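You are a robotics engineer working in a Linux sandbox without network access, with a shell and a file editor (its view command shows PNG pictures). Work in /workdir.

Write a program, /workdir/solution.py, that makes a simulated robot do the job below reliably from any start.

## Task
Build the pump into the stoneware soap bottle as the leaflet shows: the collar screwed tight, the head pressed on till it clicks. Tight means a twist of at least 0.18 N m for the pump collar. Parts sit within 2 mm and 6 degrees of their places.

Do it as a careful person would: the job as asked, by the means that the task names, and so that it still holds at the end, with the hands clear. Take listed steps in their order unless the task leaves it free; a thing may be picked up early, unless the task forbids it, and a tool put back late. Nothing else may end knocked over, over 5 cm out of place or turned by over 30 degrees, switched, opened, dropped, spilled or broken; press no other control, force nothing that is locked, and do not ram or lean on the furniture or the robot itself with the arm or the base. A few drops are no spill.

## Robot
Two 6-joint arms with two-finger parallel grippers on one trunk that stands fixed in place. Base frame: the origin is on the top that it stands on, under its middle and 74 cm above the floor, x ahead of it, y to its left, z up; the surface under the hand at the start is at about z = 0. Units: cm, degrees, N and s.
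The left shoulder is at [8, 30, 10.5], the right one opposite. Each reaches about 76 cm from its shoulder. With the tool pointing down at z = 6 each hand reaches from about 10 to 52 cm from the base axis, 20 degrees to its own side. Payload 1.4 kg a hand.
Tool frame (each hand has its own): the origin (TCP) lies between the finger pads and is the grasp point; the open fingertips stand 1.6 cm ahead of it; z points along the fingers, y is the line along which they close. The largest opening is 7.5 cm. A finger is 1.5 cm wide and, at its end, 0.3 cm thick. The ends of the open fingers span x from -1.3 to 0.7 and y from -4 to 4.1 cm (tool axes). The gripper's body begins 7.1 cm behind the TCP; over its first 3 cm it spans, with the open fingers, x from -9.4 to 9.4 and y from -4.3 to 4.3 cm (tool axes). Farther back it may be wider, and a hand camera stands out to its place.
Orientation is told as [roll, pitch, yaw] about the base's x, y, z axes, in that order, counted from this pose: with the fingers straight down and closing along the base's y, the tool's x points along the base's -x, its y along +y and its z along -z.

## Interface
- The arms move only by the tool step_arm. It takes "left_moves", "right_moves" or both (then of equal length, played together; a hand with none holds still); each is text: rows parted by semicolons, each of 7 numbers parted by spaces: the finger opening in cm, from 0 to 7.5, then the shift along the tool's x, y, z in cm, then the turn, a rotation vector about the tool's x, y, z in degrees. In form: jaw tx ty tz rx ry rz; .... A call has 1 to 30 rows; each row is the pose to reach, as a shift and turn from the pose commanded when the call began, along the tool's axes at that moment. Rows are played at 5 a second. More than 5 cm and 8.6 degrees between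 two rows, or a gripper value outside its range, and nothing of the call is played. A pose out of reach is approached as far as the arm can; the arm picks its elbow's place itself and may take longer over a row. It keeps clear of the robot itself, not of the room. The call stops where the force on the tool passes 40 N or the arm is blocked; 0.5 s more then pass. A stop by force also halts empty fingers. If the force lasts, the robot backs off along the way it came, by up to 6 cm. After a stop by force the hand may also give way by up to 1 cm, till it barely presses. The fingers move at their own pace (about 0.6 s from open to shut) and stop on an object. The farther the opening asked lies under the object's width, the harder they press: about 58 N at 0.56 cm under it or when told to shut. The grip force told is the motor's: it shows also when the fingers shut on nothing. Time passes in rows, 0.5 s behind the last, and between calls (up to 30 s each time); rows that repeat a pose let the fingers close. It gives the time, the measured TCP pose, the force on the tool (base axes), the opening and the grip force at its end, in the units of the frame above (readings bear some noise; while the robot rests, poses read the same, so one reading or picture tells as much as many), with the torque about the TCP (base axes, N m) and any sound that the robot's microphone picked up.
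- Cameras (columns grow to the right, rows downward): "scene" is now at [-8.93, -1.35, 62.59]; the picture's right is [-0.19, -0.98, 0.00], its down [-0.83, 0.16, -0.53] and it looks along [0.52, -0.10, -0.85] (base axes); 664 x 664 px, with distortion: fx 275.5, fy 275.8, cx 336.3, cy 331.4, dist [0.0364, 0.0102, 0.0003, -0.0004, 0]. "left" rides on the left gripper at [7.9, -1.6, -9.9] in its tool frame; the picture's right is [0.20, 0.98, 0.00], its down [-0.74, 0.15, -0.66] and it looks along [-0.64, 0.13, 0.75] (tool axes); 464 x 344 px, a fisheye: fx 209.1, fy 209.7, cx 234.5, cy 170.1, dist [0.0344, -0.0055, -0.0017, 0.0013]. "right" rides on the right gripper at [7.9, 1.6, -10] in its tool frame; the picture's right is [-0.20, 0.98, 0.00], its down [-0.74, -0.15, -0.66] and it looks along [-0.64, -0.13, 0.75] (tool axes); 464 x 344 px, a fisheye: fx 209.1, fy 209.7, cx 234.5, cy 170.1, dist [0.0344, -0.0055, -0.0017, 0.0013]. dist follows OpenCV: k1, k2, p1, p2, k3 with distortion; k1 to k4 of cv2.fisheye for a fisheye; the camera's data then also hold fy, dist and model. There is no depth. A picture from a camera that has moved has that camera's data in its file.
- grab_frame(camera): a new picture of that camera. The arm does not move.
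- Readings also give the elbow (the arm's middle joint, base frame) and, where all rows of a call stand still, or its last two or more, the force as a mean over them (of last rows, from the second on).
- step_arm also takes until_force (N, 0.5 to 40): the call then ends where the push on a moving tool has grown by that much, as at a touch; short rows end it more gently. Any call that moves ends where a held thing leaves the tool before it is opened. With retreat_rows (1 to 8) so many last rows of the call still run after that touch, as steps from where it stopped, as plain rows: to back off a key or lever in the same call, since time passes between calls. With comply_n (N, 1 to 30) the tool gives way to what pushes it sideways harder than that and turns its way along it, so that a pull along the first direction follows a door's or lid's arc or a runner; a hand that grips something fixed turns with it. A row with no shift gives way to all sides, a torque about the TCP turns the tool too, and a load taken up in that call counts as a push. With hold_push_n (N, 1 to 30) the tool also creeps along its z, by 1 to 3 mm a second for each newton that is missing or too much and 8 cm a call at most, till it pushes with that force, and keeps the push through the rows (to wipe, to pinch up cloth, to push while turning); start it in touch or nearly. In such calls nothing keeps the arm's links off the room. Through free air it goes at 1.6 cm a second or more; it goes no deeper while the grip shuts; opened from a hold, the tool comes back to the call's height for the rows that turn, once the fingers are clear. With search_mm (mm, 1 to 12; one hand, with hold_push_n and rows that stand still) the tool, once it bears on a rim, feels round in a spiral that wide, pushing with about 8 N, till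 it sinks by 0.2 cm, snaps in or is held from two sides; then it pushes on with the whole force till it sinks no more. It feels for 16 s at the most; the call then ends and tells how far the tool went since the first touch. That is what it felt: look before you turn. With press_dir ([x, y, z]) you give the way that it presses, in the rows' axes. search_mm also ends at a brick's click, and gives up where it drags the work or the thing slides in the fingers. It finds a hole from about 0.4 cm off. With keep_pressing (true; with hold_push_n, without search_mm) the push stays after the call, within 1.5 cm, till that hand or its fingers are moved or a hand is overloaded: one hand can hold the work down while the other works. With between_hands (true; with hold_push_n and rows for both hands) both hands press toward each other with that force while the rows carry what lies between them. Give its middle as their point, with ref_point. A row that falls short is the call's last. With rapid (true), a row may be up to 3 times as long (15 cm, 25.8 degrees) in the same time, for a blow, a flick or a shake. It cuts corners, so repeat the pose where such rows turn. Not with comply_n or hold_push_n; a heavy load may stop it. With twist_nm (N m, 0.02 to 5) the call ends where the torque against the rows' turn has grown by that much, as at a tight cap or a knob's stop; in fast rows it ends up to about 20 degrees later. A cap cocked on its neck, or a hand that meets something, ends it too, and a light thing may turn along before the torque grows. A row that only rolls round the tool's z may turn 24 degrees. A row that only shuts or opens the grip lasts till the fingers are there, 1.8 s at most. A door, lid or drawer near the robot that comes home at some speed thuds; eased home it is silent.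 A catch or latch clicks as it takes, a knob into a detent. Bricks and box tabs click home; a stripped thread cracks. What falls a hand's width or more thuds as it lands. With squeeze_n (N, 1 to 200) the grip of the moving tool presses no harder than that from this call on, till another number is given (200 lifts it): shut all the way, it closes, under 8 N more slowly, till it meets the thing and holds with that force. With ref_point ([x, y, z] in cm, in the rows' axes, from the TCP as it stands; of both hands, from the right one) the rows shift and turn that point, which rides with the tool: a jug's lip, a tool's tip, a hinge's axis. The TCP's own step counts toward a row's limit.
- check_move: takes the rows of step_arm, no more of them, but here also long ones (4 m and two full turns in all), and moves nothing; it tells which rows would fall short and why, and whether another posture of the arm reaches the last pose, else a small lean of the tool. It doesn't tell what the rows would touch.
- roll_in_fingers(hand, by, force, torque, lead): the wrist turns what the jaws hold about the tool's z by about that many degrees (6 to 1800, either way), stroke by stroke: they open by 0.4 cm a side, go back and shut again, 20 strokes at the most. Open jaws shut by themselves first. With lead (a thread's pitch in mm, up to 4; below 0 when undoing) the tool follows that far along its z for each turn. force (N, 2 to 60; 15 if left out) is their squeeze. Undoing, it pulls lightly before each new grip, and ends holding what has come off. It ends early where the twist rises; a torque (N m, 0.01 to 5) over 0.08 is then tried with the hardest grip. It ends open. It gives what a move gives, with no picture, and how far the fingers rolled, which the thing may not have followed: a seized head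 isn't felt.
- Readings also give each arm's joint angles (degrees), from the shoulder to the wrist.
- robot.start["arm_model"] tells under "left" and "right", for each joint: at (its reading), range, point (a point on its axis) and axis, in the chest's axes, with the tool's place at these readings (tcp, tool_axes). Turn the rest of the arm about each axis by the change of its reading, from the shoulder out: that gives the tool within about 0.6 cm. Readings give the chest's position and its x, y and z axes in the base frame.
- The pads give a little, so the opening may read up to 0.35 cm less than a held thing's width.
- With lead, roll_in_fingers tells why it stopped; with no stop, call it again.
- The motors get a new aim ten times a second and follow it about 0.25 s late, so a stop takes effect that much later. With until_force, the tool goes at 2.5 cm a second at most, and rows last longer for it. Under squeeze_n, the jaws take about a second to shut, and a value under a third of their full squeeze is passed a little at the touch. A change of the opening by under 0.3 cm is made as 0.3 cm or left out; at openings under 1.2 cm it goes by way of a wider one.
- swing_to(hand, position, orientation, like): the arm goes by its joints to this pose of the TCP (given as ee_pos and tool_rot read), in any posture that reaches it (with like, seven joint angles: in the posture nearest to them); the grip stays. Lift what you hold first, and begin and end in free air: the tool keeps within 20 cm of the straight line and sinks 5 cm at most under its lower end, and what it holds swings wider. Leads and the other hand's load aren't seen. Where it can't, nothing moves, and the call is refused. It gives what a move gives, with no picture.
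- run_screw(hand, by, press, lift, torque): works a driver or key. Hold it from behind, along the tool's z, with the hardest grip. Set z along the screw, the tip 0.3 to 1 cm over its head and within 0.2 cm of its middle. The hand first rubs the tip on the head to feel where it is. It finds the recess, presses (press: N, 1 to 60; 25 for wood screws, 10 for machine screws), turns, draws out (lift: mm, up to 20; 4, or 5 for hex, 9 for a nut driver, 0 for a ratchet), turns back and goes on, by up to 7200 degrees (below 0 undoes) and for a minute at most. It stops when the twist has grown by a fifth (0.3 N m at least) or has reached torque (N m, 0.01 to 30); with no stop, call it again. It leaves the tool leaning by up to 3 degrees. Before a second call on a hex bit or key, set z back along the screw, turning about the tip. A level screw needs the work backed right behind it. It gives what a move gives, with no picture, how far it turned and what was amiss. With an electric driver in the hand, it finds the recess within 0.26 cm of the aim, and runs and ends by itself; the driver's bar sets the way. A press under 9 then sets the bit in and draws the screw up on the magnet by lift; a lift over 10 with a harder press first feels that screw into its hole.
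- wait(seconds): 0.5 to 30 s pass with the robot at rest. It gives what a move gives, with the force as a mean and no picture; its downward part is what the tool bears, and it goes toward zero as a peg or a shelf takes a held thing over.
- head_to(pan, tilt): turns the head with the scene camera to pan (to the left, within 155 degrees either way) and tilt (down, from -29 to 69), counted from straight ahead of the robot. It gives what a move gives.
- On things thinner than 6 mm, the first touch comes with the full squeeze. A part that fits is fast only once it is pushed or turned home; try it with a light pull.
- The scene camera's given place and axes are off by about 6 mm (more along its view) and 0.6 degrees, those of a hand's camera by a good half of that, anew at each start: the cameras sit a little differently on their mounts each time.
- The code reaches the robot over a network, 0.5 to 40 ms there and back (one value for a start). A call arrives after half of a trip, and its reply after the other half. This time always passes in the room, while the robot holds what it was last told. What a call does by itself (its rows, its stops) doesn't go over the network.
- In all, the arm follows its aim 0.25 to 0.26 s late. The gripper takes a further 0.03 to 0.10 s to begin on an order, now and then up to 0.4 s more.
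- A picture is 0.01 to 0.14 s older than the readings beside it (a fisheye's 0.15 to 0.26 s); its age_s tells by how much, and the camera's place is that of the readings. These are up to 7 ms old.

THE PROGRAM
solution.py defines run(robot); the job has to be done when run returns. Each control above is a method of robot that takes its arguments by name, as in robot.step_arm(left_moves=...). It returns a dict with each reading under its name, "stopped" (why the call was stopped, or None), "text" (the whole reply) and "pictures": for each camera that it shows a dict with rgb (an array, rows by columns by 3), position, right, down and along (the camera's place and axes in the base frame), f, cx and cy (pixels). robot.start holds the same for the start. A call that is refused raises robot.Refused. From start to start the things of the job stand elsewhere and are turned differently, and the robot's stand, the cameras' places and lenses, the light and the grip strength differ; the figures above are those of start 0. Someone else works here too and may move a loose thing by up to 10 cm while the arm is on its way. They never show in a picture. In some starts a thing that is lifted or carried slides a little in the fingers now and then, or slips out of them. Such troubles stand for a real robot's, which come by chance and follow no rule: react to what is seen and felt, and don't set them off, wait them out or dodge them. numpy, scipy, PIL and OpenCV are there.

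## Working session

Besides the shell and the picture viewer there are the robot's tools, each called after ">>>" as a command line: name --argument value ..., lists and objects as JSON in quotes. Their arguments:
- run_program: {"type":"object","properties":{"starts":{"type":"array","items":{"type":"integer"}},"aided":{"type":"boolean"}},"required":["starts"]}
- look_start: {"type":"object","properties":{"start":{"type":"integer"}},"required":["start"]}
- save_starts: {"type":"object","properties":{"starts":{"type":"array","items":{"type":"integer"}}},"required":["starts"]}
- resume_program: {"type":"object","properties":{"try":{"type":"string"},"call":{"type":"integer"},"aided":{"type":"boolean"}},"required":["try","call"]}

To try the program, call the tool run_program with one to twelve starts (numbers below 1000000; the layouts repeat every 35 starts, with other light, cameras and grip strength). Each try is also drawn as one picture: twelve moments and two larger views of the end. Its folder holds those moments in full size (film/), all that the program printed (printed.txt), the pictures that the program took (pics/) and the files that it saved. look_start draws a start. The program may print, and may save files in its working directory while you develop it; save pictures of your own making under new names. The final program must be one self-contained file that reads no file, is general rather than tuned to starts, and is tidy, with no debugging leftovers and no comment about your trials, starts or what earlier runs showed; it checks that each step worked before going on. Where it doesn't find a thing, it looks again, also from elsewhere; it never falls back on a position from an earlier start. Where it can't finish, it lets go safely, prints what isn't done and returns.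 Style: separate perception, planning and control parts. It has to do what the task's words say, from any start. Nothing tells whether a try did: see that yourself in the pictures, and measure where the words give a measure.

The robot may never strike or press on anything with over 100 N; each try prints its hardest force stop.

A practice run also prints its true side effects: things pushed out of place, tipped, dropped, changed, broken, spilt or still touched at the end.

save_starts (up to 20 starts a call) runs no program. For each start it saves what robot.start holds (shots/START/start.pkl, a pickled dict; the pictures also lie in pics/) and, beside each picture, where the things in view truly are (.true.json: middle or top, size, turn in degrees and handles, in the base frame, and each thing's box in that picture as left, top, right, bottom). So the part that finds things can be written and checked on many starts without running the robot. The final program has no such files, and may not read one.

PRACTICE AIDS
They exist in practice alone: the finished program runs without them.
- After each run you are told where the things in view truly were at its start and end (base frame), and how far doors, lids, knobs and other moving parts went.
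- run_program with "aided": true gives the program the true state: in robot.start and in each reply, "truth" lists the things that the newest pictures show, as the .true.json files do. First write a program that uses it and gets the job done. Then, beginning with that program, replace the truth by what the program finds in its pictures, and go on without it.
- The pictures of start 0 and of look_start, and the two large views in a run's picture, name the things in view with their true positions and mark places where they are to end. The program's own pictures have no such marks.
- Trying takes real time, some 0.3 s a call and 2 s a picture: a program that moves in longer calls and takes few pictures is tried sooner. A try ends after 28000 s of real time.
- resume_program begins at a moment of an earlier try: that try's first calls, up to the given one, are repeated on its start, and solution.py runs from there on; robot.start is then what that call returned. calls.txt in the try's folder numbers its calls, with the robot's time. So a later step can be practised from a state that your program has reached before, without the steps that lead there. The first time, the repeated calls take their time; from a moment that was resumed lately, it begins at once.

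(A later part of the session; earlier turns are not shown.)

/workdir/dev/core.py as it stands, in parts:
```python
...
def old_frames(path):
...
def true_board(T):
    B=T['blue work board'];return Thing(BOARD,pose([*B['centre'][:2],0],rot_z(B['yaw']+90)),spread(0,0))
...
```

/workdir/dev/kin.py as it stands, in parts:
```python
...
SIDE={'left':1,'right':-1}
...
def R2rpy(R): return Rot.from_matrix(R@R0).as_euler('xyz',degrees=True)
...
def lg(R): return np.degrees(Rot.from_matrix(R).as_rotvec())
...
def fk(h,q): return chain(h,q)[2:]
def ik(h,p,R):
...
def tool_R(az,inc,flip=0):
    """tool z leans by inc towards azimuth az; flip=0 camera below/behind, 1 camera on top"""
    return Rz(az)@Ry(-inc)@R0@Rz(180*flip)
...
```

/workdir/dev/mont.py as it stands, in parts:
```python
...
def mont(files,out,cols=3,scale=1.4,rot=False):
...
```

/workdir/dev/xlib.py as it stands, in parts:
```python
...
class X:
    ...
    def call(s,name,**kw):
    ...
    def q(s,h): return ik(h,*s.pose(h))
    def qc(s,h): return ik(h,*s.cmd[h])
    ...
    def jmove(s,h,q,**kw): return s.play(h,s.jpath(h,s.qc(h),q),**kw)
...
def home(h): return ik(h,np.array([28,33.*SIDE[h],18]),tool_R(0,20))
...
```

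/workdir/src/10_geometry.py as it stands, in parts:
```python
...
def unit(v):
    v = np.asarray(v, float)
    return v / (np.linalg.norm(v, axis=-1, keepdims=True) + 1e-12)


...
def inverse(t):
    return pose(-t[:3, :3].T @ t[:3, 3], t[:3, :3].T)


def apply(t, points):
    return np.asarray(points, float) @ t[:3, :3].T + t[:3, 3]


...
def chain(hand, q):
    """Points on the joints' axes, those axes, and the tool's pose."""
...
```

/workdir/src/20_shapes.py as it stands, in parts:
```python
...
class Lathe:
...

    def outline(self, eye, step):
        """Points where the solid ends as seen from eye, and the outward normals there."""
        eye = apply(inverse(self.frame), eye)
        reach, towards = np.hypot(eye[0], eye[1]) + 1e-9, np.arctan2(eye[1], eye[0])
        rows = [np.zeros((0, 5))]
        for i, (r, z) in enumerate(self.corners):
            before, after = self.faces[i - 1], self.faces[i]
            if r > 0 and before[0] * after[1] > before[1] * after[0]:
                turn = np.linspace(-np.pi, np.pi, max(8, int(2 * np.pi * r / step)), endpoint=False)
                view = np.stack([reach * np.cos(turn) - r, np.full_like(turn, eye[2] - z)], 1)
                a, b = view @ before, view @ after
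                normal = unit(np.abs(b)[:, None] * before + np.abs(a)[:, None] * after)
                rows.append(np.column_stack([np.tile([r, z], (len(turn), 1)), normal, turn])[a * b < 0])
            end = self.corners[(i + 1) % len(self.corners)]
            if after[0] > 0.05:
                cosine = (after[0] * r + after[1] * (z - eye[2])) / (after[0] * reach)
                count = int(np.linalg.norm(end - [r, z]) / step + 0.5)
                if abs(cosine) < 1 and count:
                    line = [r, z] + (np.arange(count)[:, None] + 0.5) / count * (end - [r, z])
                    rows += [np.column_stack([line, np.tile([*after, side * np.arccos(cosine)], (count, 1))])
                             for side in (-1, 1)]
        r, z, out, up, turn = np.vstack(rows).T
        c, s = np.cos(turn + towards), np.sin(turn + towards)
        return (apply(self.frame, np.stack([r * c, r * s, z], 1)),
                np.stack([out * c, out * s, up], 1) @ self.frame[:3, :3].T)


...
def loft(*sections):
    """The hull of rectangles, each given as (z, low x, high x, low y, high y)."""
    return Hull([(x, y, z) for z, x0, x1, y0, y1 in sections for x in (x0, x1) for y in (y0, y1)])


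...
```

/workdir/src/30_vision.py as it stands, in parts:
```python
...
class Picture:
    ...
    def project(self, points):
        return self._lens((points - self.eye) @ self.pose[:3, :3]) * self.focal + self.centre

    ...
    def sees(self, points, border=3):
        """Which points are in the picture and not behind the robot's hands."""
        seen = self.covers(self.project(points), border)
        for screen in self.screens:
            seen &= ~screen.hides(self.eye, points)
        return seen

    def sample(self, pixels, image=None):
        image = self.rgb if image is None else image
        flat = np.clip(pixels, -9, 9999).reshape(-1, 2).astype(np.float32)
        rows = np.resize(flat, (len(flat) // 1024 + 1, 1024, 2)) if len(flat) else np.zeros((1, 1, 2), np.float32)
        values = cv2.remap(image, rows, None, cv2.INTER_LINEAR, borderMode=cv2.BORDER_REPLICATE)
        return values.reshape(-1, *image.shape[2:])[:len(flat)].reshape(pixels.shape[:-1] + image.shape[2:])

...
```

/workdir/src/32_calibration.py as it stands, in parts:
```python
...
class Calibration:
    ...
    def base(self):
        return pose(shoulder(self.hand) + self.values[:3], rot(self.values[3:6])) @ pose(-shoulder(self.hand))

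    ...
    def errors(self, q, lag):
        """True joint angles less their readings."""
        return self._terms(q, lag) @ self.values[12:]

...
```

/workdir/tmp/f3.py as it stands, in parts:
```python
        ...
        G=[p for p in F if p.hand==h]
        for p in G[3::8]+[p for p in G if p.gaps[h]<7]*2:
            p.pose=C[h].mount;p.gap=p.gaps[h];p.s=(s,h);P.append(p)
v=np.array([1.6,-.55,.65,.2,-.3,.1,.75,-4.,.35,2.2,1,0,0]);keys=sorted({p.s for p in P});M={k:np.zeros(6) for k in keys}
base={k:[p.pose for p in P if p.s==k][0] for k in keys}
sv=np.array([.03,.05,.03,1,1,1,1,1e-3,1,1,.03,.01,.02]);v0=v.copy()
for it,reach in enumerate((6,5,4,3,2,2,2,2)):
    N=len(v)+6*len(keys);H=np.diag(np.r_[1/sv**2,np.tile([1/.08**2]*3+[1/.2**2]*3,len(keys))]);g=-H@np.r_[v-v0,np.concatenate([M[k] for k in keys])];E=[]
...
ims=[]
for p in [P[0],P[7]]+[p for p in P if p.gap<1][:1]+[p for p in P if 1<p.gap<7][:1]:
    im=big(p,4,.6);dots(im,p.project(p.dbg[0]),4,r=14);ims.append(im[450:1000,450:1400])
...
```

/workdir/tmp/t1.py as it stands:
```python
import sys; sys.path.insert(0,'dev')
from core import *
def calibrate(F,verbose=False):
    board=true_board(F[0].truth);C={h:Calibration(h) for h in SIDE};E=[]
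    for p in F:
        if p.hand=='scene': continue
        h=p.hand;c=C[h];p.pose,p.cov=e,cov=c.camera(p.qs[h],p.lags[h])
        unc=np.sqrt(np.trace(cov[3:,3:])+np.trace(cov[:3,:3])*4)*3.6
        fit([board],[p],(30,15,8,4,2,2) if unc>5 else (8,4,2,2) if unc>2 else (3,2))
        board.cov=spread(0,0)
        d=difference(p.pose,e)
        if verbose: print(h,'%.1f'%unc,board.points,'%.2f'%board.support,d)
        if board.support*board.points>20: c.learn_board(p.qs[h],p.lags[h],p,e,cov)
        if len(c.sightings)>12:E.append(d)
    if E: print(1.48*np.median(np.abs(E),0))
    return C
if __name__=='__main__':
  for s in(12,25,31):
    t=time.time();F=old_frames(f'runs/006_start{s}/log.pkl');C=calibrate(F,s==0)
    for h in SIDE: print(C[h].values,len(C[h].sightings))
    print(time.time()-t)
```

View /workdir/tmp/a.png

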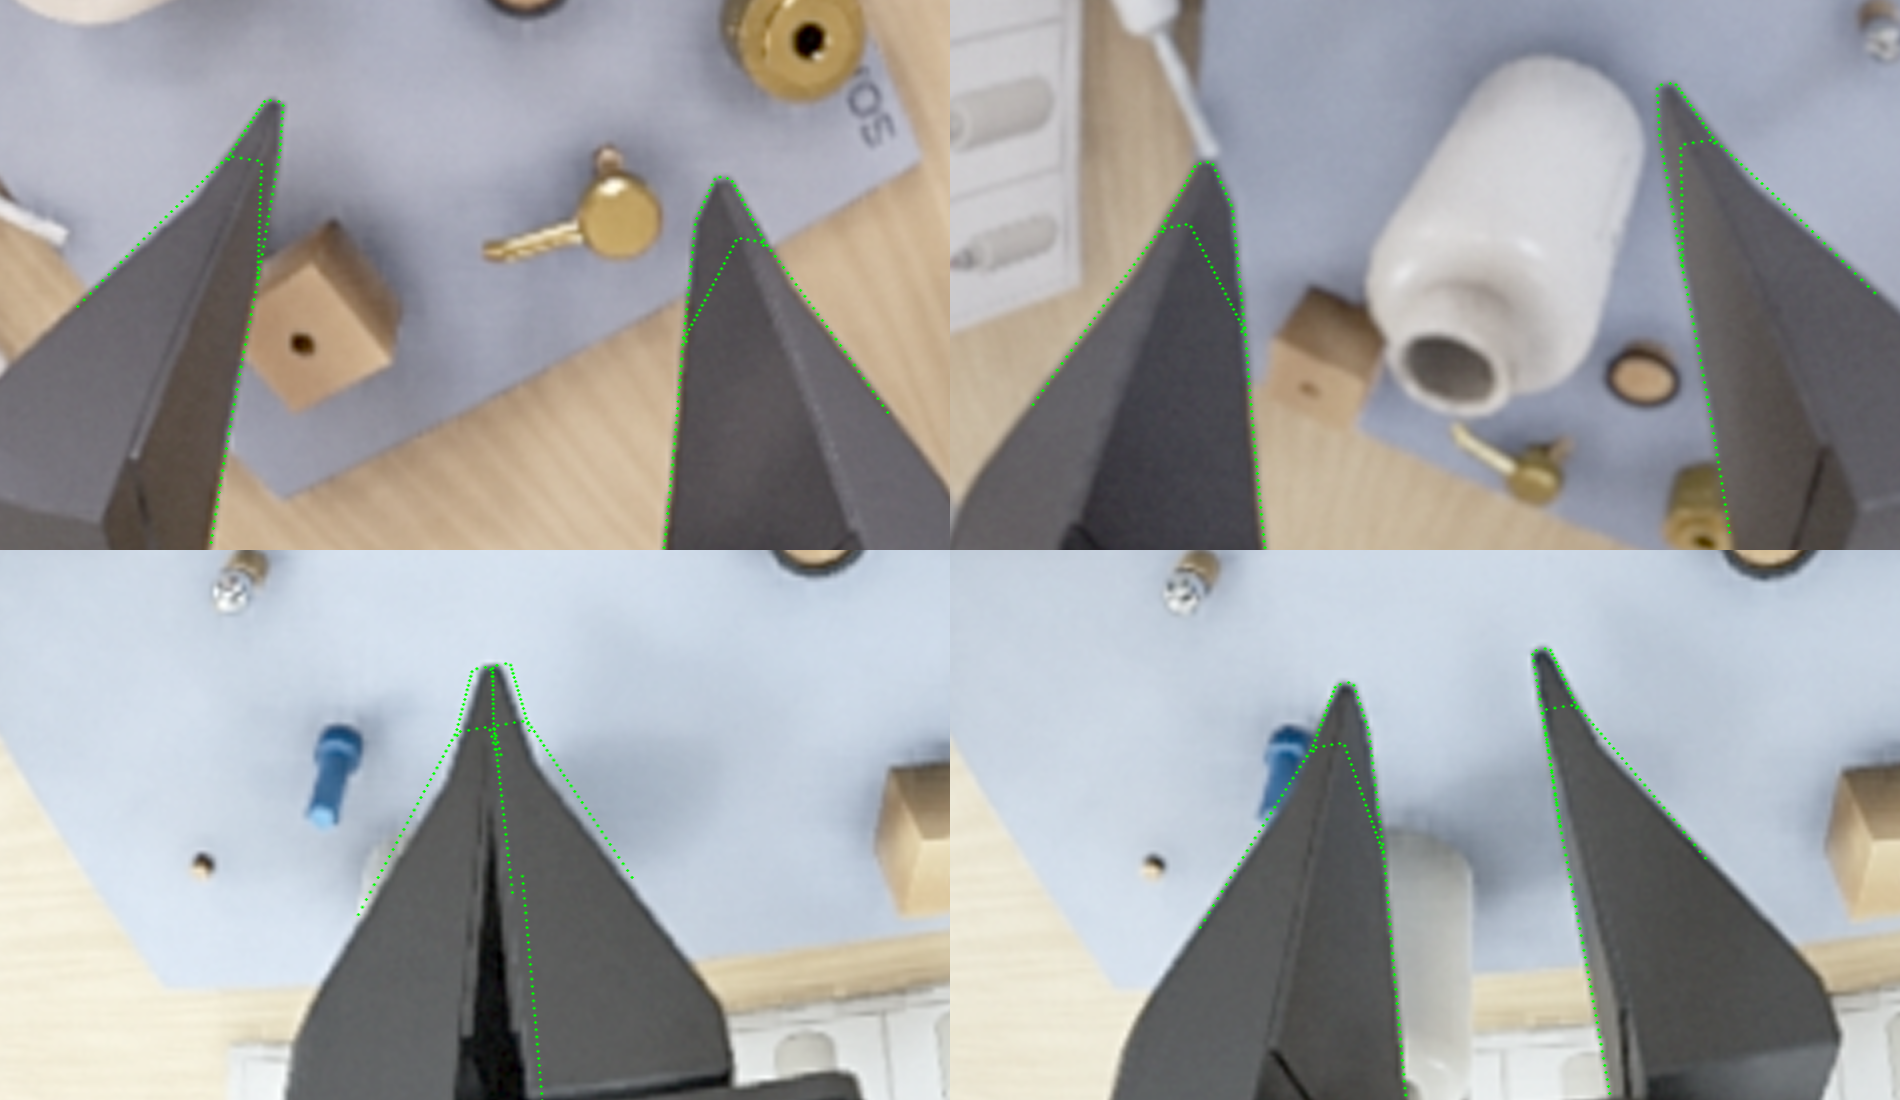

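```bash
cd /workdir && sed -i 's/v=np.array(\[1.6,-.55,.65,.2,-.3,.1,.75,-4.,.35,2.2,1,0,0\])/v=np.array([1.55,-.45,.63,.3,-1.0,.06,.72,-4.,.3,2.0,.92,0,0])/; s/if p.gaps\[h\]<7\]\*2/if 1<p.gaps[h]<7]*2/; s/sv=np.array(\[.03,.05,.03,1,1,/sv=np.array([.2,.2,.1,1,.3,/; s/for p in \[P\[0\],P\[7\]\]+\[p for p in P if p.gap<1\]\[:1\]/for p in [P[0],P[7],P[14]]/; s/(6,5,4,3,2,2,2,2)/(4,3,2,2,2)/' tmp/f3.py && python3 tmp/f3.py | tail -8
```

```text
[ 1.37 -0.43  0.65  0.29 -1.01  0.05  0.69 -4.    0.26  1.87  0.9   0.   -0.  ] 0.26038791590607385
[ 1.37 -0.43  0.65  0.29 -1.02  0.05  0.69 -4.    0.26  1.87  0.89  0.   -0.  ] 0.2571724707221797
(12, 'left') [ 0.01  0.02 -0.04 -0.01 -0.07 -0.13]
(12, 'right') [-0.01 -0.04  0.04  0.16  0.06 -0.12]
(25, 'left') [-0.02  0.02  0.03 -0.07 -0.01 -0.02]
(25, 'right') [-0.05  0.    0.02 -0.05 -0.03  0.03]
(31, 'left') [ 0.03 -0.    0.04 -0.06  0.1  -0.02]
(31, 'right') [ 0.02  0.   -0.06  0.04 -0.11  0.  ]
```

```bash
cd /workdir && cat > dev/e6.py <<'E'
def run(robot):
    x=X(robot); out=[]
    Q={h:ik(h,np.array([30,12.*SIDE[h],19]),tool_R(-20*SIDE[h],30)) for h in SIDE}
    for h in SIDE: x.jmove(h,home(h))
    for h in SIDE:
        p,R=fk(h,Q[h]); x.jmove(h,Q[h]); x.call('swing_to',hand=h,position=list(p),orientation=list(R2rpy(R))); x.cmd[h]=(p,R)
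    def go(offs,tag):
        kw={}
        for h in SIDE:
            p0,Ra=x.cmd[h];ps=[fk(h,Q[h]+o*np.array([SIDE[h]*.6,-.8,-1,-1,1,1])) for o in offs]
            kw[h+'_moves']=';'.join(' '.join('%.4f'%v for v in [7.5,*(Ra.T@(p-p0)),*lg(Ra.T@R)]) for p,R in ps);x.cmd[h]=ps[-1]
        d=x.call('step_arm',**kw)
        if d['stopped'] or 'reach' in d['text']: print(d['text'])
        out.append((tag,offs[-1],d['time_s'],[x.qc(h) for h in SIDE],[x.q(h) for h in SIDE]))
    for o in [*np.arange(0,3,.2),*np.arange(3,-1.5,-.2)]: go([o],'ramp')
    for o in [*np.arange(-1.5,4,.6),*np.arange(4,-1.5,-.6)]: go([o],'ramp.6')
    for k in range(3):
        for a,b in[(0,4),(4,0)]:
            go(list(np.linspace(a,b,3)[1:]),'fast');go([b],'stay');go([b],'stay')
    for k in range(3):
        for a,b in[(0,4),(4,0)]:
            go(list(b+(a-b)*np.array([.6,.35,.2,.1,.05,.02,0,0])),'ease');go([b],'stay')
    pickle.dump(out,open('ramp.pkl','wb'))
E
cat dev/kin.py dev/xlib.py dev/e6.py > solution.py
```

```text
(no output)
```

>>> run_program --starts '[31,12]' --aided true

```text
start 31: the program crashed; ended at 55 s after 65 calls; force stops 0; side effects: none; picture: runs/010_start31/film.png
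truly, at the start (base frame, cm): stoneware bottle middle [40.4, -8.0, 6.4], turned -15.0 degrees; neck gasket middle [27.5, 4.5, 2.3], turned -90.0 degrees; pump barrel middle [26.3, 17.8, 1.5], turned -118.0 degrees; valve ball middle [27.0, -11.0, 2.9], turned -90.0 degrees; pump spring middle [42.5, 18.2, 1.1], turned 114.0 degrees; pump piston middle [33.6, -10.0, 3.0], turned 128.0 degrees; pump collar middle [20.4, -8.0, 2.7], turned 120.0 degrees; pump head middle [13.7, -18.8, 1.1], turned 31.0 degrees; blue work board middle [33.0, -3.0, 2.4], turned -90.0 degrees; salts carton middle [54.5, 55.5, 1.0], turned -175.0 degrees; soap pump leaflet middle [62.4, -1.2, 13.3], turned -89.0 degrees; lavender soap middle [54.0, 63.5, 1.1], turned 175.0 degrees; nail brush middle [66.0, 55.5, 1.1], turned 170.0 degrees; gift box leaflet middle [35.1, 70.0, 13.3], turned 90.0 degrees; upper deck middle [18.5, 65.0, 1.0], turned -90.0 degrees; boat funnel middle [9.5, 58.5, 2.2], turned -90.0 degrees
truly, at the end (base frame, cm): stoneware bottle middle [40.4, -8.0, 6.4], turned -15.0 degrees; neck gasket middle [27.5, 4.5, 2.3], turned -90.0 degrees; pump barrel middle [26.3, 17.8, 1.5], turned -118.0 degrees; valve ball middle [27.0, -11.0, 2.9], turned -90.0 degrees; pump spring middle [42.5, 18.2, 1.1], turned 114.0 degrees; pump piston middle [33.6, -10.0, 3.0], turned 128.0 degrees; pump collar middle [20.4, -8.0, 2.7], turned 120.0 degrees; pump head middle [13.7, -18.8, 1.1], turned 31.0 degrees; blue work board middle [33.0, -3.0, 2.4], turned -90.0 degrees; soap pump leaflet middle [62.4, -1.2, 13.3], turned -89.0 degrees
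Traceback (most recent call last):
  File "solution.py", line 164, in run
    go(list(np.linspace(a,b,3)[1:]),'fast');go([b],'stay');go([b],'stay')
    ~~^^^^^^^^^^^^^^^^^^^^^^^^^^^^^^^^^^^^^
  File "solution.py", line 157, in go
    d=x.call('step_arm',**kw)
  File "solution.py", line 57, in call
    d=getattr(s.r,name)(**kw)
Refused: row 1 steps farther than a row can; nothing moved

start 12: the program crashed; ended at 53 s after 65 calls; force stops 0; side effects: none; picture: runs/010_start12/film.png
truly, at the start (base frame, cm): stoneware bottle middle [29.0, -8.0, 6.4], turned -90.0 degrees; neck gasket middle [22.5, -0.5, 2.3], turned -90.0 degrees; pump barrel middle [43.6, -6.3, 1.5], turned -149.0 degrees; valve ball middle [22.0, -16.0, 2.9], turned -90.0 degrees; pump spring middle [14.8, -2.7, 2.3], turned -52.0 degrees; pump piston middle [34.5, -15.5, 3.0], turned -90.0 degrees; pump collar middle [16.7, 5.0, 2.7], turned -92.0 degrees; pump head middle [25.5, 6.9, 2.3], turned 76.0 degrees; salts carton middle [49.5, 50.5, 1.0], turned -175.0 degrees; soap pump leaflet middle [57.6, -9.4, 13.3], turned -93.0 degrees; blue work board middle [28.0, -8.0, 2.4], turned -90.0 degrees; nail brush middle [61.0, 50.5, 1.1], turned 170.0 degrees; lavender soap middle [49.0, 58.5, 1.1], turned 175.0 degrees; gift box leaflet middle [30.1, 65.0, 13.3], turned 90.0 degrees; balm tin middle [60.5, 58.5, 1.0], turned 90.0 degrees; upper deck middle [13.5, 60.0, 1.0], turned -90.0 degrees
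truly, at the end (base frame, cm): stoneware bottle middle [29.0, -8.0, 6.4], turned -90.0 degrees; neck gasket middle [22.5, -0.5, 2.3], turned -90.0 degrees; pump barrel middle [43.6, -6.3, 1.5], turned -149.0 degrees; valve ball middle [22.0, -16.0, 2.9], turned -90.0 degrees; pump spring middle [14.8, -2.7, 2.3], turned -52.0 degrees; pump piston middle [34.5, -15.5, 3.0], turned -90.0 degrees; pump collar middle [16.7, 5.0, 2.7], turned -92.0 degrees; pump head middle [25.5, 6.9, 2.3], turned 76.0 degrees; blue work board middle [28.0, -8.0, 2.4], turned -90.0 degrees; soap pump leaflet middle [57.6, -9.4, 13.3], turned -93.0 degrees
Traceback (most recent call last):
  File "solution.py", line 164, in run
    go(list(np.linspace(a,b,3)[1:]),'fast');go([b],'stay');go([b],'stay')
    ~~^^^^^^^^^^^^^^^^^^^^^^^^^^^^^^^^^^^^^
  File "solution.py", line 157, in go
    d=x.call('step_arm',**kw)
  File "solution.py", line 57, in call
    d=getattr(s.r,name)(**kw)
Refused: row 1 steps farther than a row can; nothing moved
```

```bash
cd /workdir && sed -i "s/go(list(np.linspace(a,b,3)\[1:\]),'fast')/go(list(np.linspace(a,b,5)[1:]),'fast')/; s/\[.6,.35,.2,.1,.05,.02,0,0\]/[.75,.5,.3,.15,.07,.03,0,0]/; s/np.arange(0,3,.2),\*np.arange(3,-1.5,-.2)/np.arange(0,4,.2),*np.arange(4,-1.5,-.2)/" dev/e6.py && cat dev/kin.py dev/xlib.py dev/e6.py > solution.py
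```

```text
(no output)
```

>>> run_program --starts '[31]' --aided true

```text
start 31: the program ran to its end; ended at 97 s after 104 calls; force stops 0; side effects: none; picture: runs/011_start31/film.png
truly, at the start (base frame, cm): stoneware bottle middle [40.4, -8.0, 6.4], turned -15.0 degrees; neck gasket middle [27.5, 4.5, 2.3], turned -90.0 degrees; pump barrel middle [26.3, 17.8, 1.5], turned -118.0 degrees; valve ball middle [27.0, -11.0, 2.9], turned -90.0 degrees; pump spring middle [42.5, 18.2, 1.1], turned 114.0 degrees; pump piston middle [33.6, -10.0, 3.0], turned 128.0 degrees; pump collar middle [20.4, -8.0, 2.7], turned 120.0 degrees; pump head middle [13.7, -18.8, 1.1], turned 31.0 degrees; blue work board middle [33.0, -3.0, 2.4], turned -90.0 degrees; salts carton middle [54.5, 55.5, 1.0], turned -175.0 degrees; soap pump leaflet middle [62.4, -1.2, 13.3], turned -89.0 degrees; lavender soap middle [54.0, 63.5, 1.1], turned 175.0 degrees; nail brush middle [66.0, 55.5, 1.1], turned 170.0 degrees; gift box leaflet middle [35.1, 70.0, 13.3], turned 90.0 degrees; upper deck middle [18.5, 65.0, 1.0], turned -90.0 degrees; boat funnel middle [9.5, 58.5, 2.2], turned -90.0 degrees
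truly, at the end (base frame, cm): stoneware bottle middle [40.4, -8.0, 6.4], turned -15.0 degrees; neck gasket middle [27.5, 4.5, 2.3], turned -90.0 degrees; pump barrel middle [26.3, 17.8, 1.5], turned -118.0 degrees; valve ball middle [27.0, -11.0, 2.9], turned -90.0 degrees; pump spring middle [42.5, 18.2, 1.1], turned 114.0 degrees; pump piston middle [33.6, -10.0, 3.0], turned 128.0 degrees; pump collar middle [20.4, -8.0, 2.7], turned 120.0 degrees; pump head middle [13.7, -18.8, 1.1], turned 31.0 degrees; blue work board middle [33.0, -3.0, 2.4], turned -90.0 degrees; soap pump leaflet middle [62.4, -1.2, 13.3], turned -89.0 degrees
```

```bash
cd /workdir && cat > tmp/r1.py <<'E'
import pickle,numpy as np,sys
np.set_printoptions(precision=2,suppress=True,linewidth=220,formatter={'float':lambda v:'%5.2f'%v})
o=pickle.load(open(sys.argv[1],'rb'));prev=None
S=np.array([[.6,-.8,-1,-1,1,1],[-.6,-.8,-1,-1,1,1]]);S=np.sign(S)
for tag,off,t,qc,q in o:
    qc,q=np.array(qc),np.array(q)
    if prev is not None and tag!='ramp.6': print('%-5s %4.1f'%(tag,off),'lag',((qc-q)*S)[0],'mv',((q-prev)*S)[0],' R lag',((qc-q)*S)[1])
    prev=q
E
python3 tmp/r1.py runs/011_start31/ramp.pkl
```

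```text
ramp   0.2 lag [-0.19 -0.34  1.04  0.85  0.76 -0.25] mv [ 0.11 -0.00  0.04  0.09 -0.07  0.03]  R lag [ 0.02 -0.46  1.17  0.71 -0.43  0.14]
ramp   0.4 lag [ 0.01 -0.17  1.19  0.89  0.55 -0.02] mv [-0.07 -0.01  0.05  0.16  0.41 -0.04]  R lag [ 0.16 -0.29  1.12  0.95 -0.17  0.19]
ramp   0.6 lag [-0.08  0.00  0.91  0.93  0.77  0.08] mv [ 0.20 -0.01  0.49  0.16 -0.02  0.11]  R lag [ 0.18 -0.15  1.23  0.69 -0.10  0.48]
ramp   0.8 lag [-0.07  0.07  1.18  0.96  0.92  0.23] mv [ 0.11  0.10 -0.07  0.17  0.05  0.04]  R lag [ 0.31  0.04  0.99  0.68  0.14  0.35]
ramp   1.0 lag [ 0.08  0.34  1.21  0.98  0.83  0.42] mv [-0.03 -0.11  0.17  0.18  0.29  0.01]  R lag [ 0.38  0.11  1.10  0.81  0.24  0.55]
ramp   1.2 lag [ 0.13  0.48  1.23  0.86  1.02  0.47] mv [ 0.07  0.02  0.19  0.32  0.01  0.15]  R lag [ 0.50  0.26  1.33  0.57  0.52  0.39]
ramp   1.4 lag [ 0.24  0.61  1.06  0.75  0.75  0.63] mv [ 0.01  0.03  0.36  0.31  0.47  0.04]  R lag [ 0.38  0.44  1.13  0.79  0.56  0.61]
ramp   1.6 lag [ 0.32  0.80  1.00  0.82  0.71  0.65] mv [ 0.04 -0.04  0.27  0.12  0.24  0.18]  R lag [ 0.44  0.56  1.31  0.76  0.57  0.65]
ramp   1.8 lag [ 0.26  0.89  1.02  0.97  0.88  0.56] mv [ 0.19  0.07  0.18  0.06  0.03  0.30]  R lag [ 0.55  0.75  1.13  0.81  0.63  0.27]
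ramp   2.0 lag [ 0.40  1.03  0.96  1.06  0.59  0.80] mv [-0.03  0.02  0.26  0.10  0.49 -0.04]  R lag [ 0.57  0.63  1.19  0.73  0.71  0.36]
ramp   2.2 lag [ 0.48  0.95  0.99  1.06  0.65  0.69] mv [ 0.04  0.24  0.17  0.20  0.13  0.31]  R lag [ 0.30  0.78  0.83  0.91  0.49  0.49]
ramp   2.4 lag [ 0.52  1.10  0.73  1.29  0.57  0.74] mv [ 0.08  0.01  0.46 -0.02  0.28  0.15]  R lag [ 0.38  0.68  1.09  0.71  0.57  0.51]
ramp   2.6 lag [ 0.41  1.09  0.85  1.12  0.70  0.40] mv [ 0.22  0.18  0.08  0.37  0.07  0.54]  R lag [ 0.50  0.68  1.19  0.62  0.83  0.41]
ramp   2.8 lag [ 0.49  1.07  0.99  1.10  0.64  0.57] mv [ 0.04  0.18  0.06  0.22  0.26  0.03]  R lag [ 0.49  0.90  1.13  0.88  0.71  0.41]
ramp   3.0 lag [ 0.67  0.89  1.16  0.79  0.60  0.90] mv [-0.06  0.34  0.02  0.52  0.24 -0.14]  R lag [ 0.52  0.84  1.16  0.96  0.69  0.55]
ramp   3.2 lag [ 0.55  0.73  1.36  0.70  0.72  0.88] mv [ 0.24  0.33  0.00  0.29  0.08  0.22]  R lag [ 0.56  0.87  1.06  1.02  0.64  0.60]
ramp   3.4 lag [ 0.55  0.63  1.28  0.88  0.62  1.04] mv [ 0.12  0.25  0.28  0.02  0.30  0.04]  R lag [ 0.35  0.60  1.26  0.79  0.57  0.78]
ramp   3.6 lag [ 0.30  0.42  1.43  0.73  0.85  0.56] mv [ 0.37  0.37  0.05  0.35 -0.02  0.68]  R lag [ 0.45  0.42  1.38  0.77  0.66  0.73]
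ramp   3.8 lag [ 0.07  0.58  1.51  0.88  0.89  0.61] mv [ 0.35  0.01  0.12  0.05  0.15  0.15]  R lag [ 0.39  0.60  0.86  0.95  0.49  0.67]
ramp   4.0 lag [ 0.25  0.75  1.28  1.06  0.74  0.78] mv [-0.06 -0.02  0.43  0.02  0.35  0.03]  R lag [ 0.46  0.65  0.71  1.10  0.69  0.55]
ramp   3.8 lag [ 0.06  0.56  0.95  0.81  0.57  0.56] mv [ 0.07  0.04  0.14  0.04 -0.03  0.02]  R lag [ 0.34  0.46  0.55  0.87  0.46  0.28]
ramp   3.6 lag [ 0.01  0.34  0.76  0.57  0.31  0.40] mv [-0.07  0.06 -0.02  0.05  0.07 -0.04]  R lag [ 0.28  0.33  0.31  0.72  0.39  0.03]
ramp   3.4 lag [-0.03  0.25  0.58  0.28  0.11  0.19] mv [-0.09 -0.07 -0.01  0.09 -0.01  0.01]  R lag [ 0.26  0.07  0.26  0.38  0.23 -0.15]
ramp   3.2 lag [-0.03  0.07  0.40  0.08 -0.06  0.08] mv [-0.12  0.03 -0.02 -0.00 -0.03 -0.09]  R lag [ 0.16  0.03 -0.07  0.31  0.04 -0.32]
ramp   3.0 lag [-0.08 -0.01  0.09  0.00 -0.22 -0.13] mv [-0.07 -0.08  0.11 -0.12 -0.04  0.01]  R lag [ 0.12 -0.12 -0.28  0.10 -0.18 -0.49]
ramp   2.8 lag [-0.15 -0.18 -0.13 -0.16 -0.45 -0.29] mv [-0.05  0.01  0.02 -0.04  0.03 -0.04]  R lag [ 0.05 -0.25 -0.48 -0.07 -0.34 -0.51]
ramp   2.6 lag [-0.29 -0.40 -0.26 -0.41 -0.54 -0.51] mv [ 0.02  0.05 -0.07  0.04 -0.11  0.02]  R lag [-0.09 -0.42 -0.57 -0.31 -0.51 -0.38]
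ramp   2.4 lag [-0.39 -0.49 -0.51 -0.55 -0.63 -0.68] mv [-0.02 -0.07  0.05 -0.06 -0.11 -0.03]  R lag [-0.11 -0.65 -0.51 -0.51 -0.53 -0.54]
ramp   2.2 lag [-0.50 -0.72 -0.42 -0.79 -0.67 -0.60] mv [-0.01  0.07 -0.30  0.04 -0.15 -0.28]  R lag [-0.15 -0.67 -0.69 -0.70 -0.61 -0.60]
ramp   2.0 lag [-0.51 -0.36 -0.56 -0.91 -0.60 -0.67] mv [-0.11 -0.52 -0.06 -0.09 -0.27 -0.13]  R lag [-0.27 -0.85 -0.39 -0.96 -0.74 -0.49]
ramp   1.8 lag [-0.42 -0.51 -0.68 -1.01 -0.66 -0.83] mv [-0.21 -0.00 -0.08 -0.09 -0.14 -0.04]  R lag [-0.46 -0.84 -0.62 -0.92 -0.96 -0.24]
ramp   1.6 lag [-0.53 -0.60 -0.90 -0.79 -0.63 -0.69] mv [-0.01 -0.07  0.02 -0.42 -0.24 -0.34]  R lag [-0.38 -0.61 -0.75 -0.74 -0.63 -0.46]
ramp   1.4 lag [-0.53 -0.78 -0.39 -0.93 -0.49 -0.66] mv [-0.12  0.02 -0.71 -0.06 -0.33 -0.24]  R lag [-0.49 -0.80 -0.44 -0.95 -0.80 -0.44]
ramp   1.2 lag [-0.38 -0.83 -0.47 -1.04 -0.30 -0.66] mv [-0.27 -0.10 -0.11 -0.10 -0.39 -0.20]  R lag [-0.60 -0.92 -0.09 -1.15 -0.97 -0.37]
ramp   1.0 lag [-0.54 -0.67 -0.67 -0.88 -0.29 -0.76] mv [ 0.03 -0.32 -0.00 -0.36 -0.21 -0.10]  R lag [-0.53 -0.85 -0.34 -1.08 -0.87 -0.40]
ramp   0.8 lag [-0.45 -0.50 -0.75 -0.88 -0.54 -0.68] mv [-0.20 -0.34 -0.12 -0.20  0.05 -0.29]  R lag [-0.39 -0.62 -0.41 -1.04 -0.78 -0.47]
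ramp   0.6 lag [-0.42 -0.42 -0.80 -0.85 -0.70 -0.72] mv [-0.15 -0.24 -0.16 -0.23 -0.04 -0.16]  R lag [-0.46 -0.60 -0.64 -0.91 -0.81 -0.64]
ramp   0.4 lag [-0.48 -0.49 -0.98 -0.92 -0.57 -0.66] mv [-0.06 -0.09 -0.01 -0.12 -0.33 -0.26]  R lag [-0.63 -0.34 -0.88 -0.79 -0.92 -0.52]
ramp   0.2 lag [-0.27 -0.63 -0.79 -0.80 -0.74 -0.45] mv [-0.33 -0.02 -0.39 -0.32 -0.03 -0.41]  R lag [-0.67 -0.52 -0.57 -0.85 -0.94 -0.31]
ramp  -0.0 lag [-0.34 -0.71 -0.80 -0.81 -0.41 -0.52] mv [-0.05 -0.09 -0.19 -0.19 -0.53 -0.13]  R lag [-0.15 -0.61 -0.64 -0.77 -0.59 -0.55]
ramp  -0.2 lag [-0.51 -0.71 -0.68 -0.89 -0.46 -0.74] mv [ 0.05 -0.15 -0.32 -0.12 -0.15  0.02]  R lag [-0.30 -0.70 -0.49 -0.90 -0.65 -0.47]
ramp  -0.4 lag [-0.51 -0.61 -0.54 -0.85 -0.63 -0.62] mv [-0.11 -0.26 -0.35 -0.23 -0.03 -0.33]  R lag [-0.41 -0.82 -0.14 -1.06 -0.89 -0.53]
ramp  -0.6 lag [-0.64 -0.65 -0.51 -0.93 -0.63 -0.82] mv [ 0.00 -0.12 -0.23 -0.12 -0.20  0.01]  R lag [-0.34 -0.76 -0.40 -0.86 -0.69 -0.56]
ramp  -0.8 lag [-0.75 -0.66 -0.56 -1.10 -0.53 -0.79] mv [-0.01 -0.15 -0.15 -0.03 -0.30 -0.24]  R lag [-0.42 -0.86 -0.59 -0.90 -0.79 -0.75]
ramp  -1.0 lag [-0.46 -0.46 -0.66 -0.98 -0.54 -0.76] mv [-0.40 -0.37 -0.09 -0.33 -0.19 -0.22]  R lag [-0.49 -0.78 -0.59 -1.00 -0.97 -0.47]
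ramp  -1.2 lag [-0.63 -0.60 -0.84 -1.05 -0.29 -0.89] mv [ 0.05 -0.02 -0.03 -0.13 -0.45 -0.07]  R lag [-0.39 -0.50 -0.81 -0.68 -0.86 -0.57]
ramp  -1.4 lag [-0.58 -0.72 -0.56 -1.03 -0.45 -0.81] mv [-0.18 -0.03 -0.47 -0.22 -0.04 -0.27]  R lag [-0.23 -0.67 -0.78 -0.75 -0.59 -0.73]
fast   4.0 lag [ 0.32  0.57  1.85  0.51  0.98  1.04] mv [ 2.39  3.04  3.20  3.55  3.87  3.49]  R lag [ 0.46  0.88  1.43  0.75  1.03  0.66]
stay   4.0 lag [ 0.22  0.54  1.79  0.41  0.88  0.69] mv [ 0.10  0.04  0.06  0.10  0.10  0.35]  R lag [ 0.39  0.72  1.49  0.64  0.63  0.34]
stay   4.0 lag [ 0.22  0.47  1.86  0.31  0.85  0.67] mv [-0.01  0.07 -0.07  0.11  0.03  0.01]  R lag [ 0.44  0.65  1.56  0.56  0.76  0.25]
fast   0.0 lag [-0.39 -0.45 -0.99 -1.17 -0.83 -0.87] mv [-1.79 -2.27 -1.15 -2.52 -2.32 -2.46]  R lag [-0.75 -0.64 -0.66 -1.13 -1.20 -0.47]
stay   0.0 lag [-0.40 -0.34 -1.11 -0.76 -0.40 -0.64] mv [ 0.02 -0.11  0.12 -0.41 -0.43 -0.23]  R lag [-0.71 -0.66 -0.58 -0.89 -0.96 -0.22]
stay   0.0 lag [-0.39 -0.37 -1.06 -0.78 -0.40 -0.63] mv [-0.01  0.02 -0.04  0.02  0.01 -0.01]  R lag [-0.71 -0.66 -0.55 -0.91 -0.96 -0.22]
fast   4.0 lag [ 0.73  0.79  1.01  1.07  0.87  1.26] mv [ 1.28  2.04  1.93  2.15  2.73  2.10]  R lag [ 0.56  1.00  0.74  0.94  1.00  0.44]
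stay   4.0 lag [ 0.76  0.79  0.94  1.08  0.24  1.13] mv [-0.03 -0.00  0.07 -0.01  0.63  0.13]  R lag [ 0.56  0.97  0.74  0.91  0.93  0.29]
stay   4.0 lag [ 0.76  0.80  0.91  1.10  0.24  1.13] mv [ 0.00 -0.01  0.03 -0.02  0.00  0.00]  R lag [ 0.58  0.99  0.70  0.95  1.01  0.18]
fast   0.0 lag [-0.16 -0.87 -0.51 -0.90 -0.87 -0.45] mv [-1.48 -1.53 -2.58 -2.00 -2.89 -2.42]  R lag [-0.39 -0.67 -0.53 -0.82 -0.92 -0.68]
stay   0.0 lag [-0.17 -0.66 -0.51 -0.63 -0.72 -0.37] mv [ 0.01 -0.22  0.00 -0.27 -0.15 -0.08]  R lag [-0.39 -0.68 -0.50 -0.82 -0.87 -0.60]
stay   0.0 lag [-0.17 -0.66 -0.51 -0.63 -0.72 -0.37] mv [ 0.00 -0.00 -0.00 -0.00  0.00  0.00]  R lag [-0.40 -0.62 -0.56 -0.72 -0.91 -0.62]
fast   4.0 lag [ 0.32  0.36  1.20  1.37  0.98  1.04] mv [ 1.91  2.18  2.29  2.00  2.31  2.59]  R lag [ 0.58  0.35  1.64  0.74  1.08  0.57]
stay   4.0 lag [ 0.21  0.36  1.21  0.95  0.90  0.56] mv [ 0.11  0.00 -0.01  0.42  0.08  0.48]  R lag [ 0.53  0.32  1.63  0.54  0.86  0.34]
stay   4.0 lag [ 0.21  0.36  1.19  0.98  0.90  0.56] mv [ 0.00 -0.01  0.03 -0.02  0.00  0.00]  R lag [ 0.51  0.34  1.59  0.56  0.85  0.35]
fast   0.0 lag [-0.51 -0.61 -0.76 -0.94 -0.78 -0.92] mv [-1.68 -2.23 -2.05 -2.09 -2.33 -2.52]  R lag [-0.22 -0.76 -0.51 -1.16 -0.84 -1.00]
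stay   0.0 lag [-0.53 -0.48 -0.83 -0.59 -0.39 -0.78] mv [ 0.02 -0.13  0.06 -0.35 -0.39 -0.14]  R lag [-0.24 -0.58 -0.59 -0.68 -0.75 -0.42]
stay   0.0 lag [-0.52 -0.50 -0.79 -0.61 -0.40 -0.77] mv [-0.01  0.02 -0.04  0.02  0.01 -0.01]  R lag [-0.24 -0.61 -0.53 -0.70 -0.75 -0.41]
ease   4.0 lag [ 0.29  0.81  1.36  0.67  0.88  0.61] mv [ 1.59  1.89  1.85  2.73  2.72  2.62]  R lag [ 0.24  1.14  0.89  1.05  0.54  0.56]
stay   4.0 lag [ 0.30  0.75  1.44  0.56  0.85  0.59] mv [-0.00  0.07 -0.07  0.11  0.03  0.01]  R lag [ 0.27  1.15  0.85  1.08  0.62  0.46]
ease   0.0 lag [-0.19 -0.22 -0.91 -0.63 -0.80 -0.39] mv [-1.91 -2.23 -1.65 -2.81 -2.35 -3.02]  R lag [-0.63 -0.76 -0.42 -0.94 -0.97 -0.21]
stay   0.0 lag [-0.17 -0.25 -0.87 -0.68 -0.71 -0.38] mv [-0.02  0.03 -0.05  0.05 -0.09 -0.01]  R lag [-0.57 -0.74 -0.43 -0.92 -0.85 -0.26]
ease   4.0 lag [ 0.53  0.66  1.42  0.71  0.68  0.71] mv [ 1.70  2.29  1.71  2.61  2.61  2.92]  R lag [ 0.40  0.67  1.40  0.74  0.74  0.52]
stay   4.0 lag [ 0.52  0.69  1.35  0.74  0.69  0.70] mv [ 0.01 -0.03  0.07 -0.04 -0.01  0.01]  R lag [ 0.38  0.67  1.34  0.77  0.69  0.46]
ease   0.0 lag [-0.24 -1.11 -0.17 -1.04 -0.73 -0.52] mv [-1.65 -1.39 -2.48 -2.22 -2.58 -2.78]  R lag [-0.62 -0.72  0.01 -0.86 -0.88 -0.40]
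stay   0.0 lag [-0.17 -1.02 -0.26 -0.92 -0.79 -0.36] mv [-0.06 -0.09  0.09 -0.12  0.05 -0.16]  R lag [-0.65 -0.74  0.06 -0.90 -0.95 -0.28]
ease   4.0 lag [ 0.25  0.69  1.34  0.71  0.84  0.48] mv [ 1.97  1.49  2.40  2.37  2.37  3.16]  R lag [ 0.17  0.81  1.01  1.06  0.57  0.67]
stay   4.0 lag [ 0.27  0.72  1.29  0.75  0.78  0.57] mv [-0.01 -0.04  0.06 -0.04  0.07 -0.09]  R lag [ 0.22  0.84  0.94  1.12  0.65  0.56]
ease   0.0 lag [-0.33 -0.50 -0.68 -0.61 -0.73 -0.51] mv [-1.80 -1.98 -2.03 -2.64 -2.49 -2.92]  R lag [-0.55 -0.55 -0.67 -0.74 -0.77 -0.30]
stay   0.0 lag [-0.32 -0.52 -0.64 -0.62 -0.74 -0.50] mv [-0.01  0.02 -0.04  0.02  0.01 -0.01]  R lag [-0.58 -0.52 -0.70 -0.64 -0.82 -0.29]
```

```bash
cd /workdir && python3 - <<'E'
s=open('src/20_shapes.py').read()
s=s.replace('''    def outline(self, eye, step):
        points, normals = [np.zeros((0, 3))], [np.zeros((0, 3))]
''','''    def hides(self, eye, points, swell):
        start = self.planes[:, :3] @ eye + self.planes[:, 3] - swell
        rate = (points - eye) @ self.planes[:, :3].T + 1e-9
        cut = -start / rate
        return np.where(rate < 0, cut, 0).max(-1) < np.where(rate > 0, cut, 1).min(-1)

    def outline(self, eye, step):
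        points, normals = [np.zeros((0, 3))], [np.zeros((0, 3))]
''')
s+='''

def rod(start, end, radius, count):
    """Spheres (x, y, z, radius) along a line."""
    return np.column_stack([np.linspace(start, end, count), np.full(count, radius)])


def finger_spheres():
    rows = []
    for z, back in ((1.45, -0.7), (1.05, -1.1), (0.6, -1.55), (0.1, -2.0), (-0.5, -2.6), (-1.2, -3.3),
                    (-2.0, -4.1), (-2.9, -5.1), (-3.9, -7.0), (-5.2, -9.7)):
        r = np.interp(z, [-4.5, -1.0, 1.4], [1.05, 0.36, 0.15])
        rows.append(rod([back + r, r, z], [0.68 - r, r, z], r, int((0.68 - back) / max(0.45, 1.3 * r)) + 1))
    return np.vstack(rows)


FINGER_SPHERES = finger_spheres()
FINGER_TIP = [(1.38, -0.43, 0.65, 0, 0.29), (-1.0, -2.56, 0.65, 0.05, 0.69)]
FINGER_ROOT = [(-1.0, -2.56, 0.65, 0.05, 0.69), (-4.0, -5.25, 0.65, 0.26, 1.87)]
FINGER_HULLS = [loft(*FINGER_TIP), loft(*FINGER_ROOT, (-5.7, -9.5, 0.65, 0.3, 2.25))]
PALM_HULL = loft((-5.5, -9.7, 0.7, -4.6, 4.6), (-8.6, -9.7, 0.7, -4.6, 4.6))


def gripper_spheres(hand, gap):
    finger = FINGER_SPHERES + [0, gap / 2, 0, 0]
    wide = max(4.4, gap / 2 + 2.3) - 1.5
    camera = [7.9, -1.6 * SIDE[hand], -10.7]
    return np.vstack([finger, finger * [1, -1, 1, 1], rod([-4.4, 0, -9.5], [-4.4, 0, -18], 3.1, 4),
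                      *[rod([x, -wide, -6.9], [x, wide, -6.9], 1.9, 4) for x in (-8, -5.7, -3.4, -1.1)],
                      rod([0, 0, -11.6], camera, 0.8, 6), [[*camera, 1.7]]])


class Figure:
    """An arm as it stands at joint angles q, as spheres; `load` adds spheres in the tool's frame."""

    def __init__(self, hand, base, q, gap, load=None):
        points, axes, tool = chain(hand, q)
        points, axes = apply(base, points), axes @ base[:3, :3].T
        self.tool, self.gap = base @ tool, gap
        hand_part = gripper_spheres(hand, gap)
        if load is not None:
            hand_part = np.vstack([load, hand_part])
        hand_part[:, :3] = apply(self.tool, hand_part[:, :3])
        self.links = np.vstack([rod(points[4] + axes[4] * 3.5, points[4] + axes[4] * 6.5, 3.5, 2),
                                rod(points[2], points[3], 4.2, 7), rod(points[3], points[4], 3.6, 3)[1:]])
        self.spheres = np.vstack([hand_part, self.links])
        self.upper_arm = rod(points[1], points[2], 5.0, 6)

    def hides(self, eye, points):
        local_eye, local = apply(inverse(self.tool), eye), apply(inverse(self.tool), points)
        hidden = PALM_HULL.hides(local_eye, local, 0.1)
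        for flip in ([1, 1, 1], [1, -1, 1]):
            for hull in FINGER_HULLS:
                hidden |= hull.hides(local_eye * flip - [0, self.gap / 2, 0],
                                     local * flip - [0, self.gap / 2, 0], 0.06)
        bulky = np.vstack([self.spheres[self.spheres[:, 3] > 2], self.spheres[-12:-11], self.upper_arm])
        bulky = bulky[np.linalg.norm(bulky[:, :3] - eye, axis=1) > bulky[:, 3] + 0.5]
        ahead = unit(points - eye) @ (bulky[:, :3] - eye).T
        crossed = (((bulky[:, :3] - eye) ** 2).sum(1) - ahead ** 2 < bulky[:, 3] ** 2) & (ahead > 0)
        return hidden | (crossed & (ahead < np.linalg.norm(points - eye, axis=-1, keepdims=True))).any(-1)
'''
open('src/20_shapes.py','w').write(s)
E
cat > tmp/fx1.py <<'E'
import sys; sys.path.insert(0,'dev');sys.path.insert(0,'tmp')
from t1 import *
for s,runs in[(31,('006','009')),(25,('006','009'))]:
    F=sum([old_frames(f'runs/{r}_start{s}/log.pkl') for r in runs],[]);C=calibrate(F)
    F=[p for p in F if p.hand!='scene']
    for p in F: p.screens=[Figure(h,C[h].base,p.qs[h]+C[h].errors(p.qs[h],p.lags[h]),p.gaps[h]) for h in SIDE]
    B=true_board(F[0].truth)
    pickle.dump([(p.rgb.astype(np.uint8),p.pose,p.cov,p.tag,p.hand,p.truth,p.screens,p.focal,p.centre,p.dist) for p in F],open(f'tmp/cal{s}.pkl','wb'))
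    ims=[]
    for z in(1.2,4.8):
        x,y=np.meshgrid(np.arange(20,-20,-.05),np.arange(25,-25,-.05),indexing='ij');P=apply(B.pose,np.stack([x,y,0*x+z],-1))
        st=[]
        for p in F:
            if p.eye[2]<18: continue
            v=p.sample(p.project(P));ok=cv2.resize(p.sees(P[::8,::8]).astype(np.uint8),x.shape[::-1])>0;v[~ok]=np.nan;st.append(v.astype(np.float16))
            if len(st)>=25:break
        ims.append(np.nan_to_num(np.nanmedian(np.array(st,np.float32),0))[...,::-1].astype(np.uint8))
    if s==31: mont(ims,'tmp/a.png',2,1)
    break
E
python3 tmp/fx1.py 2>&1 | tail -3
```

```text
[0.02 0.02 0.02 0.06 0.06 0.04]
```

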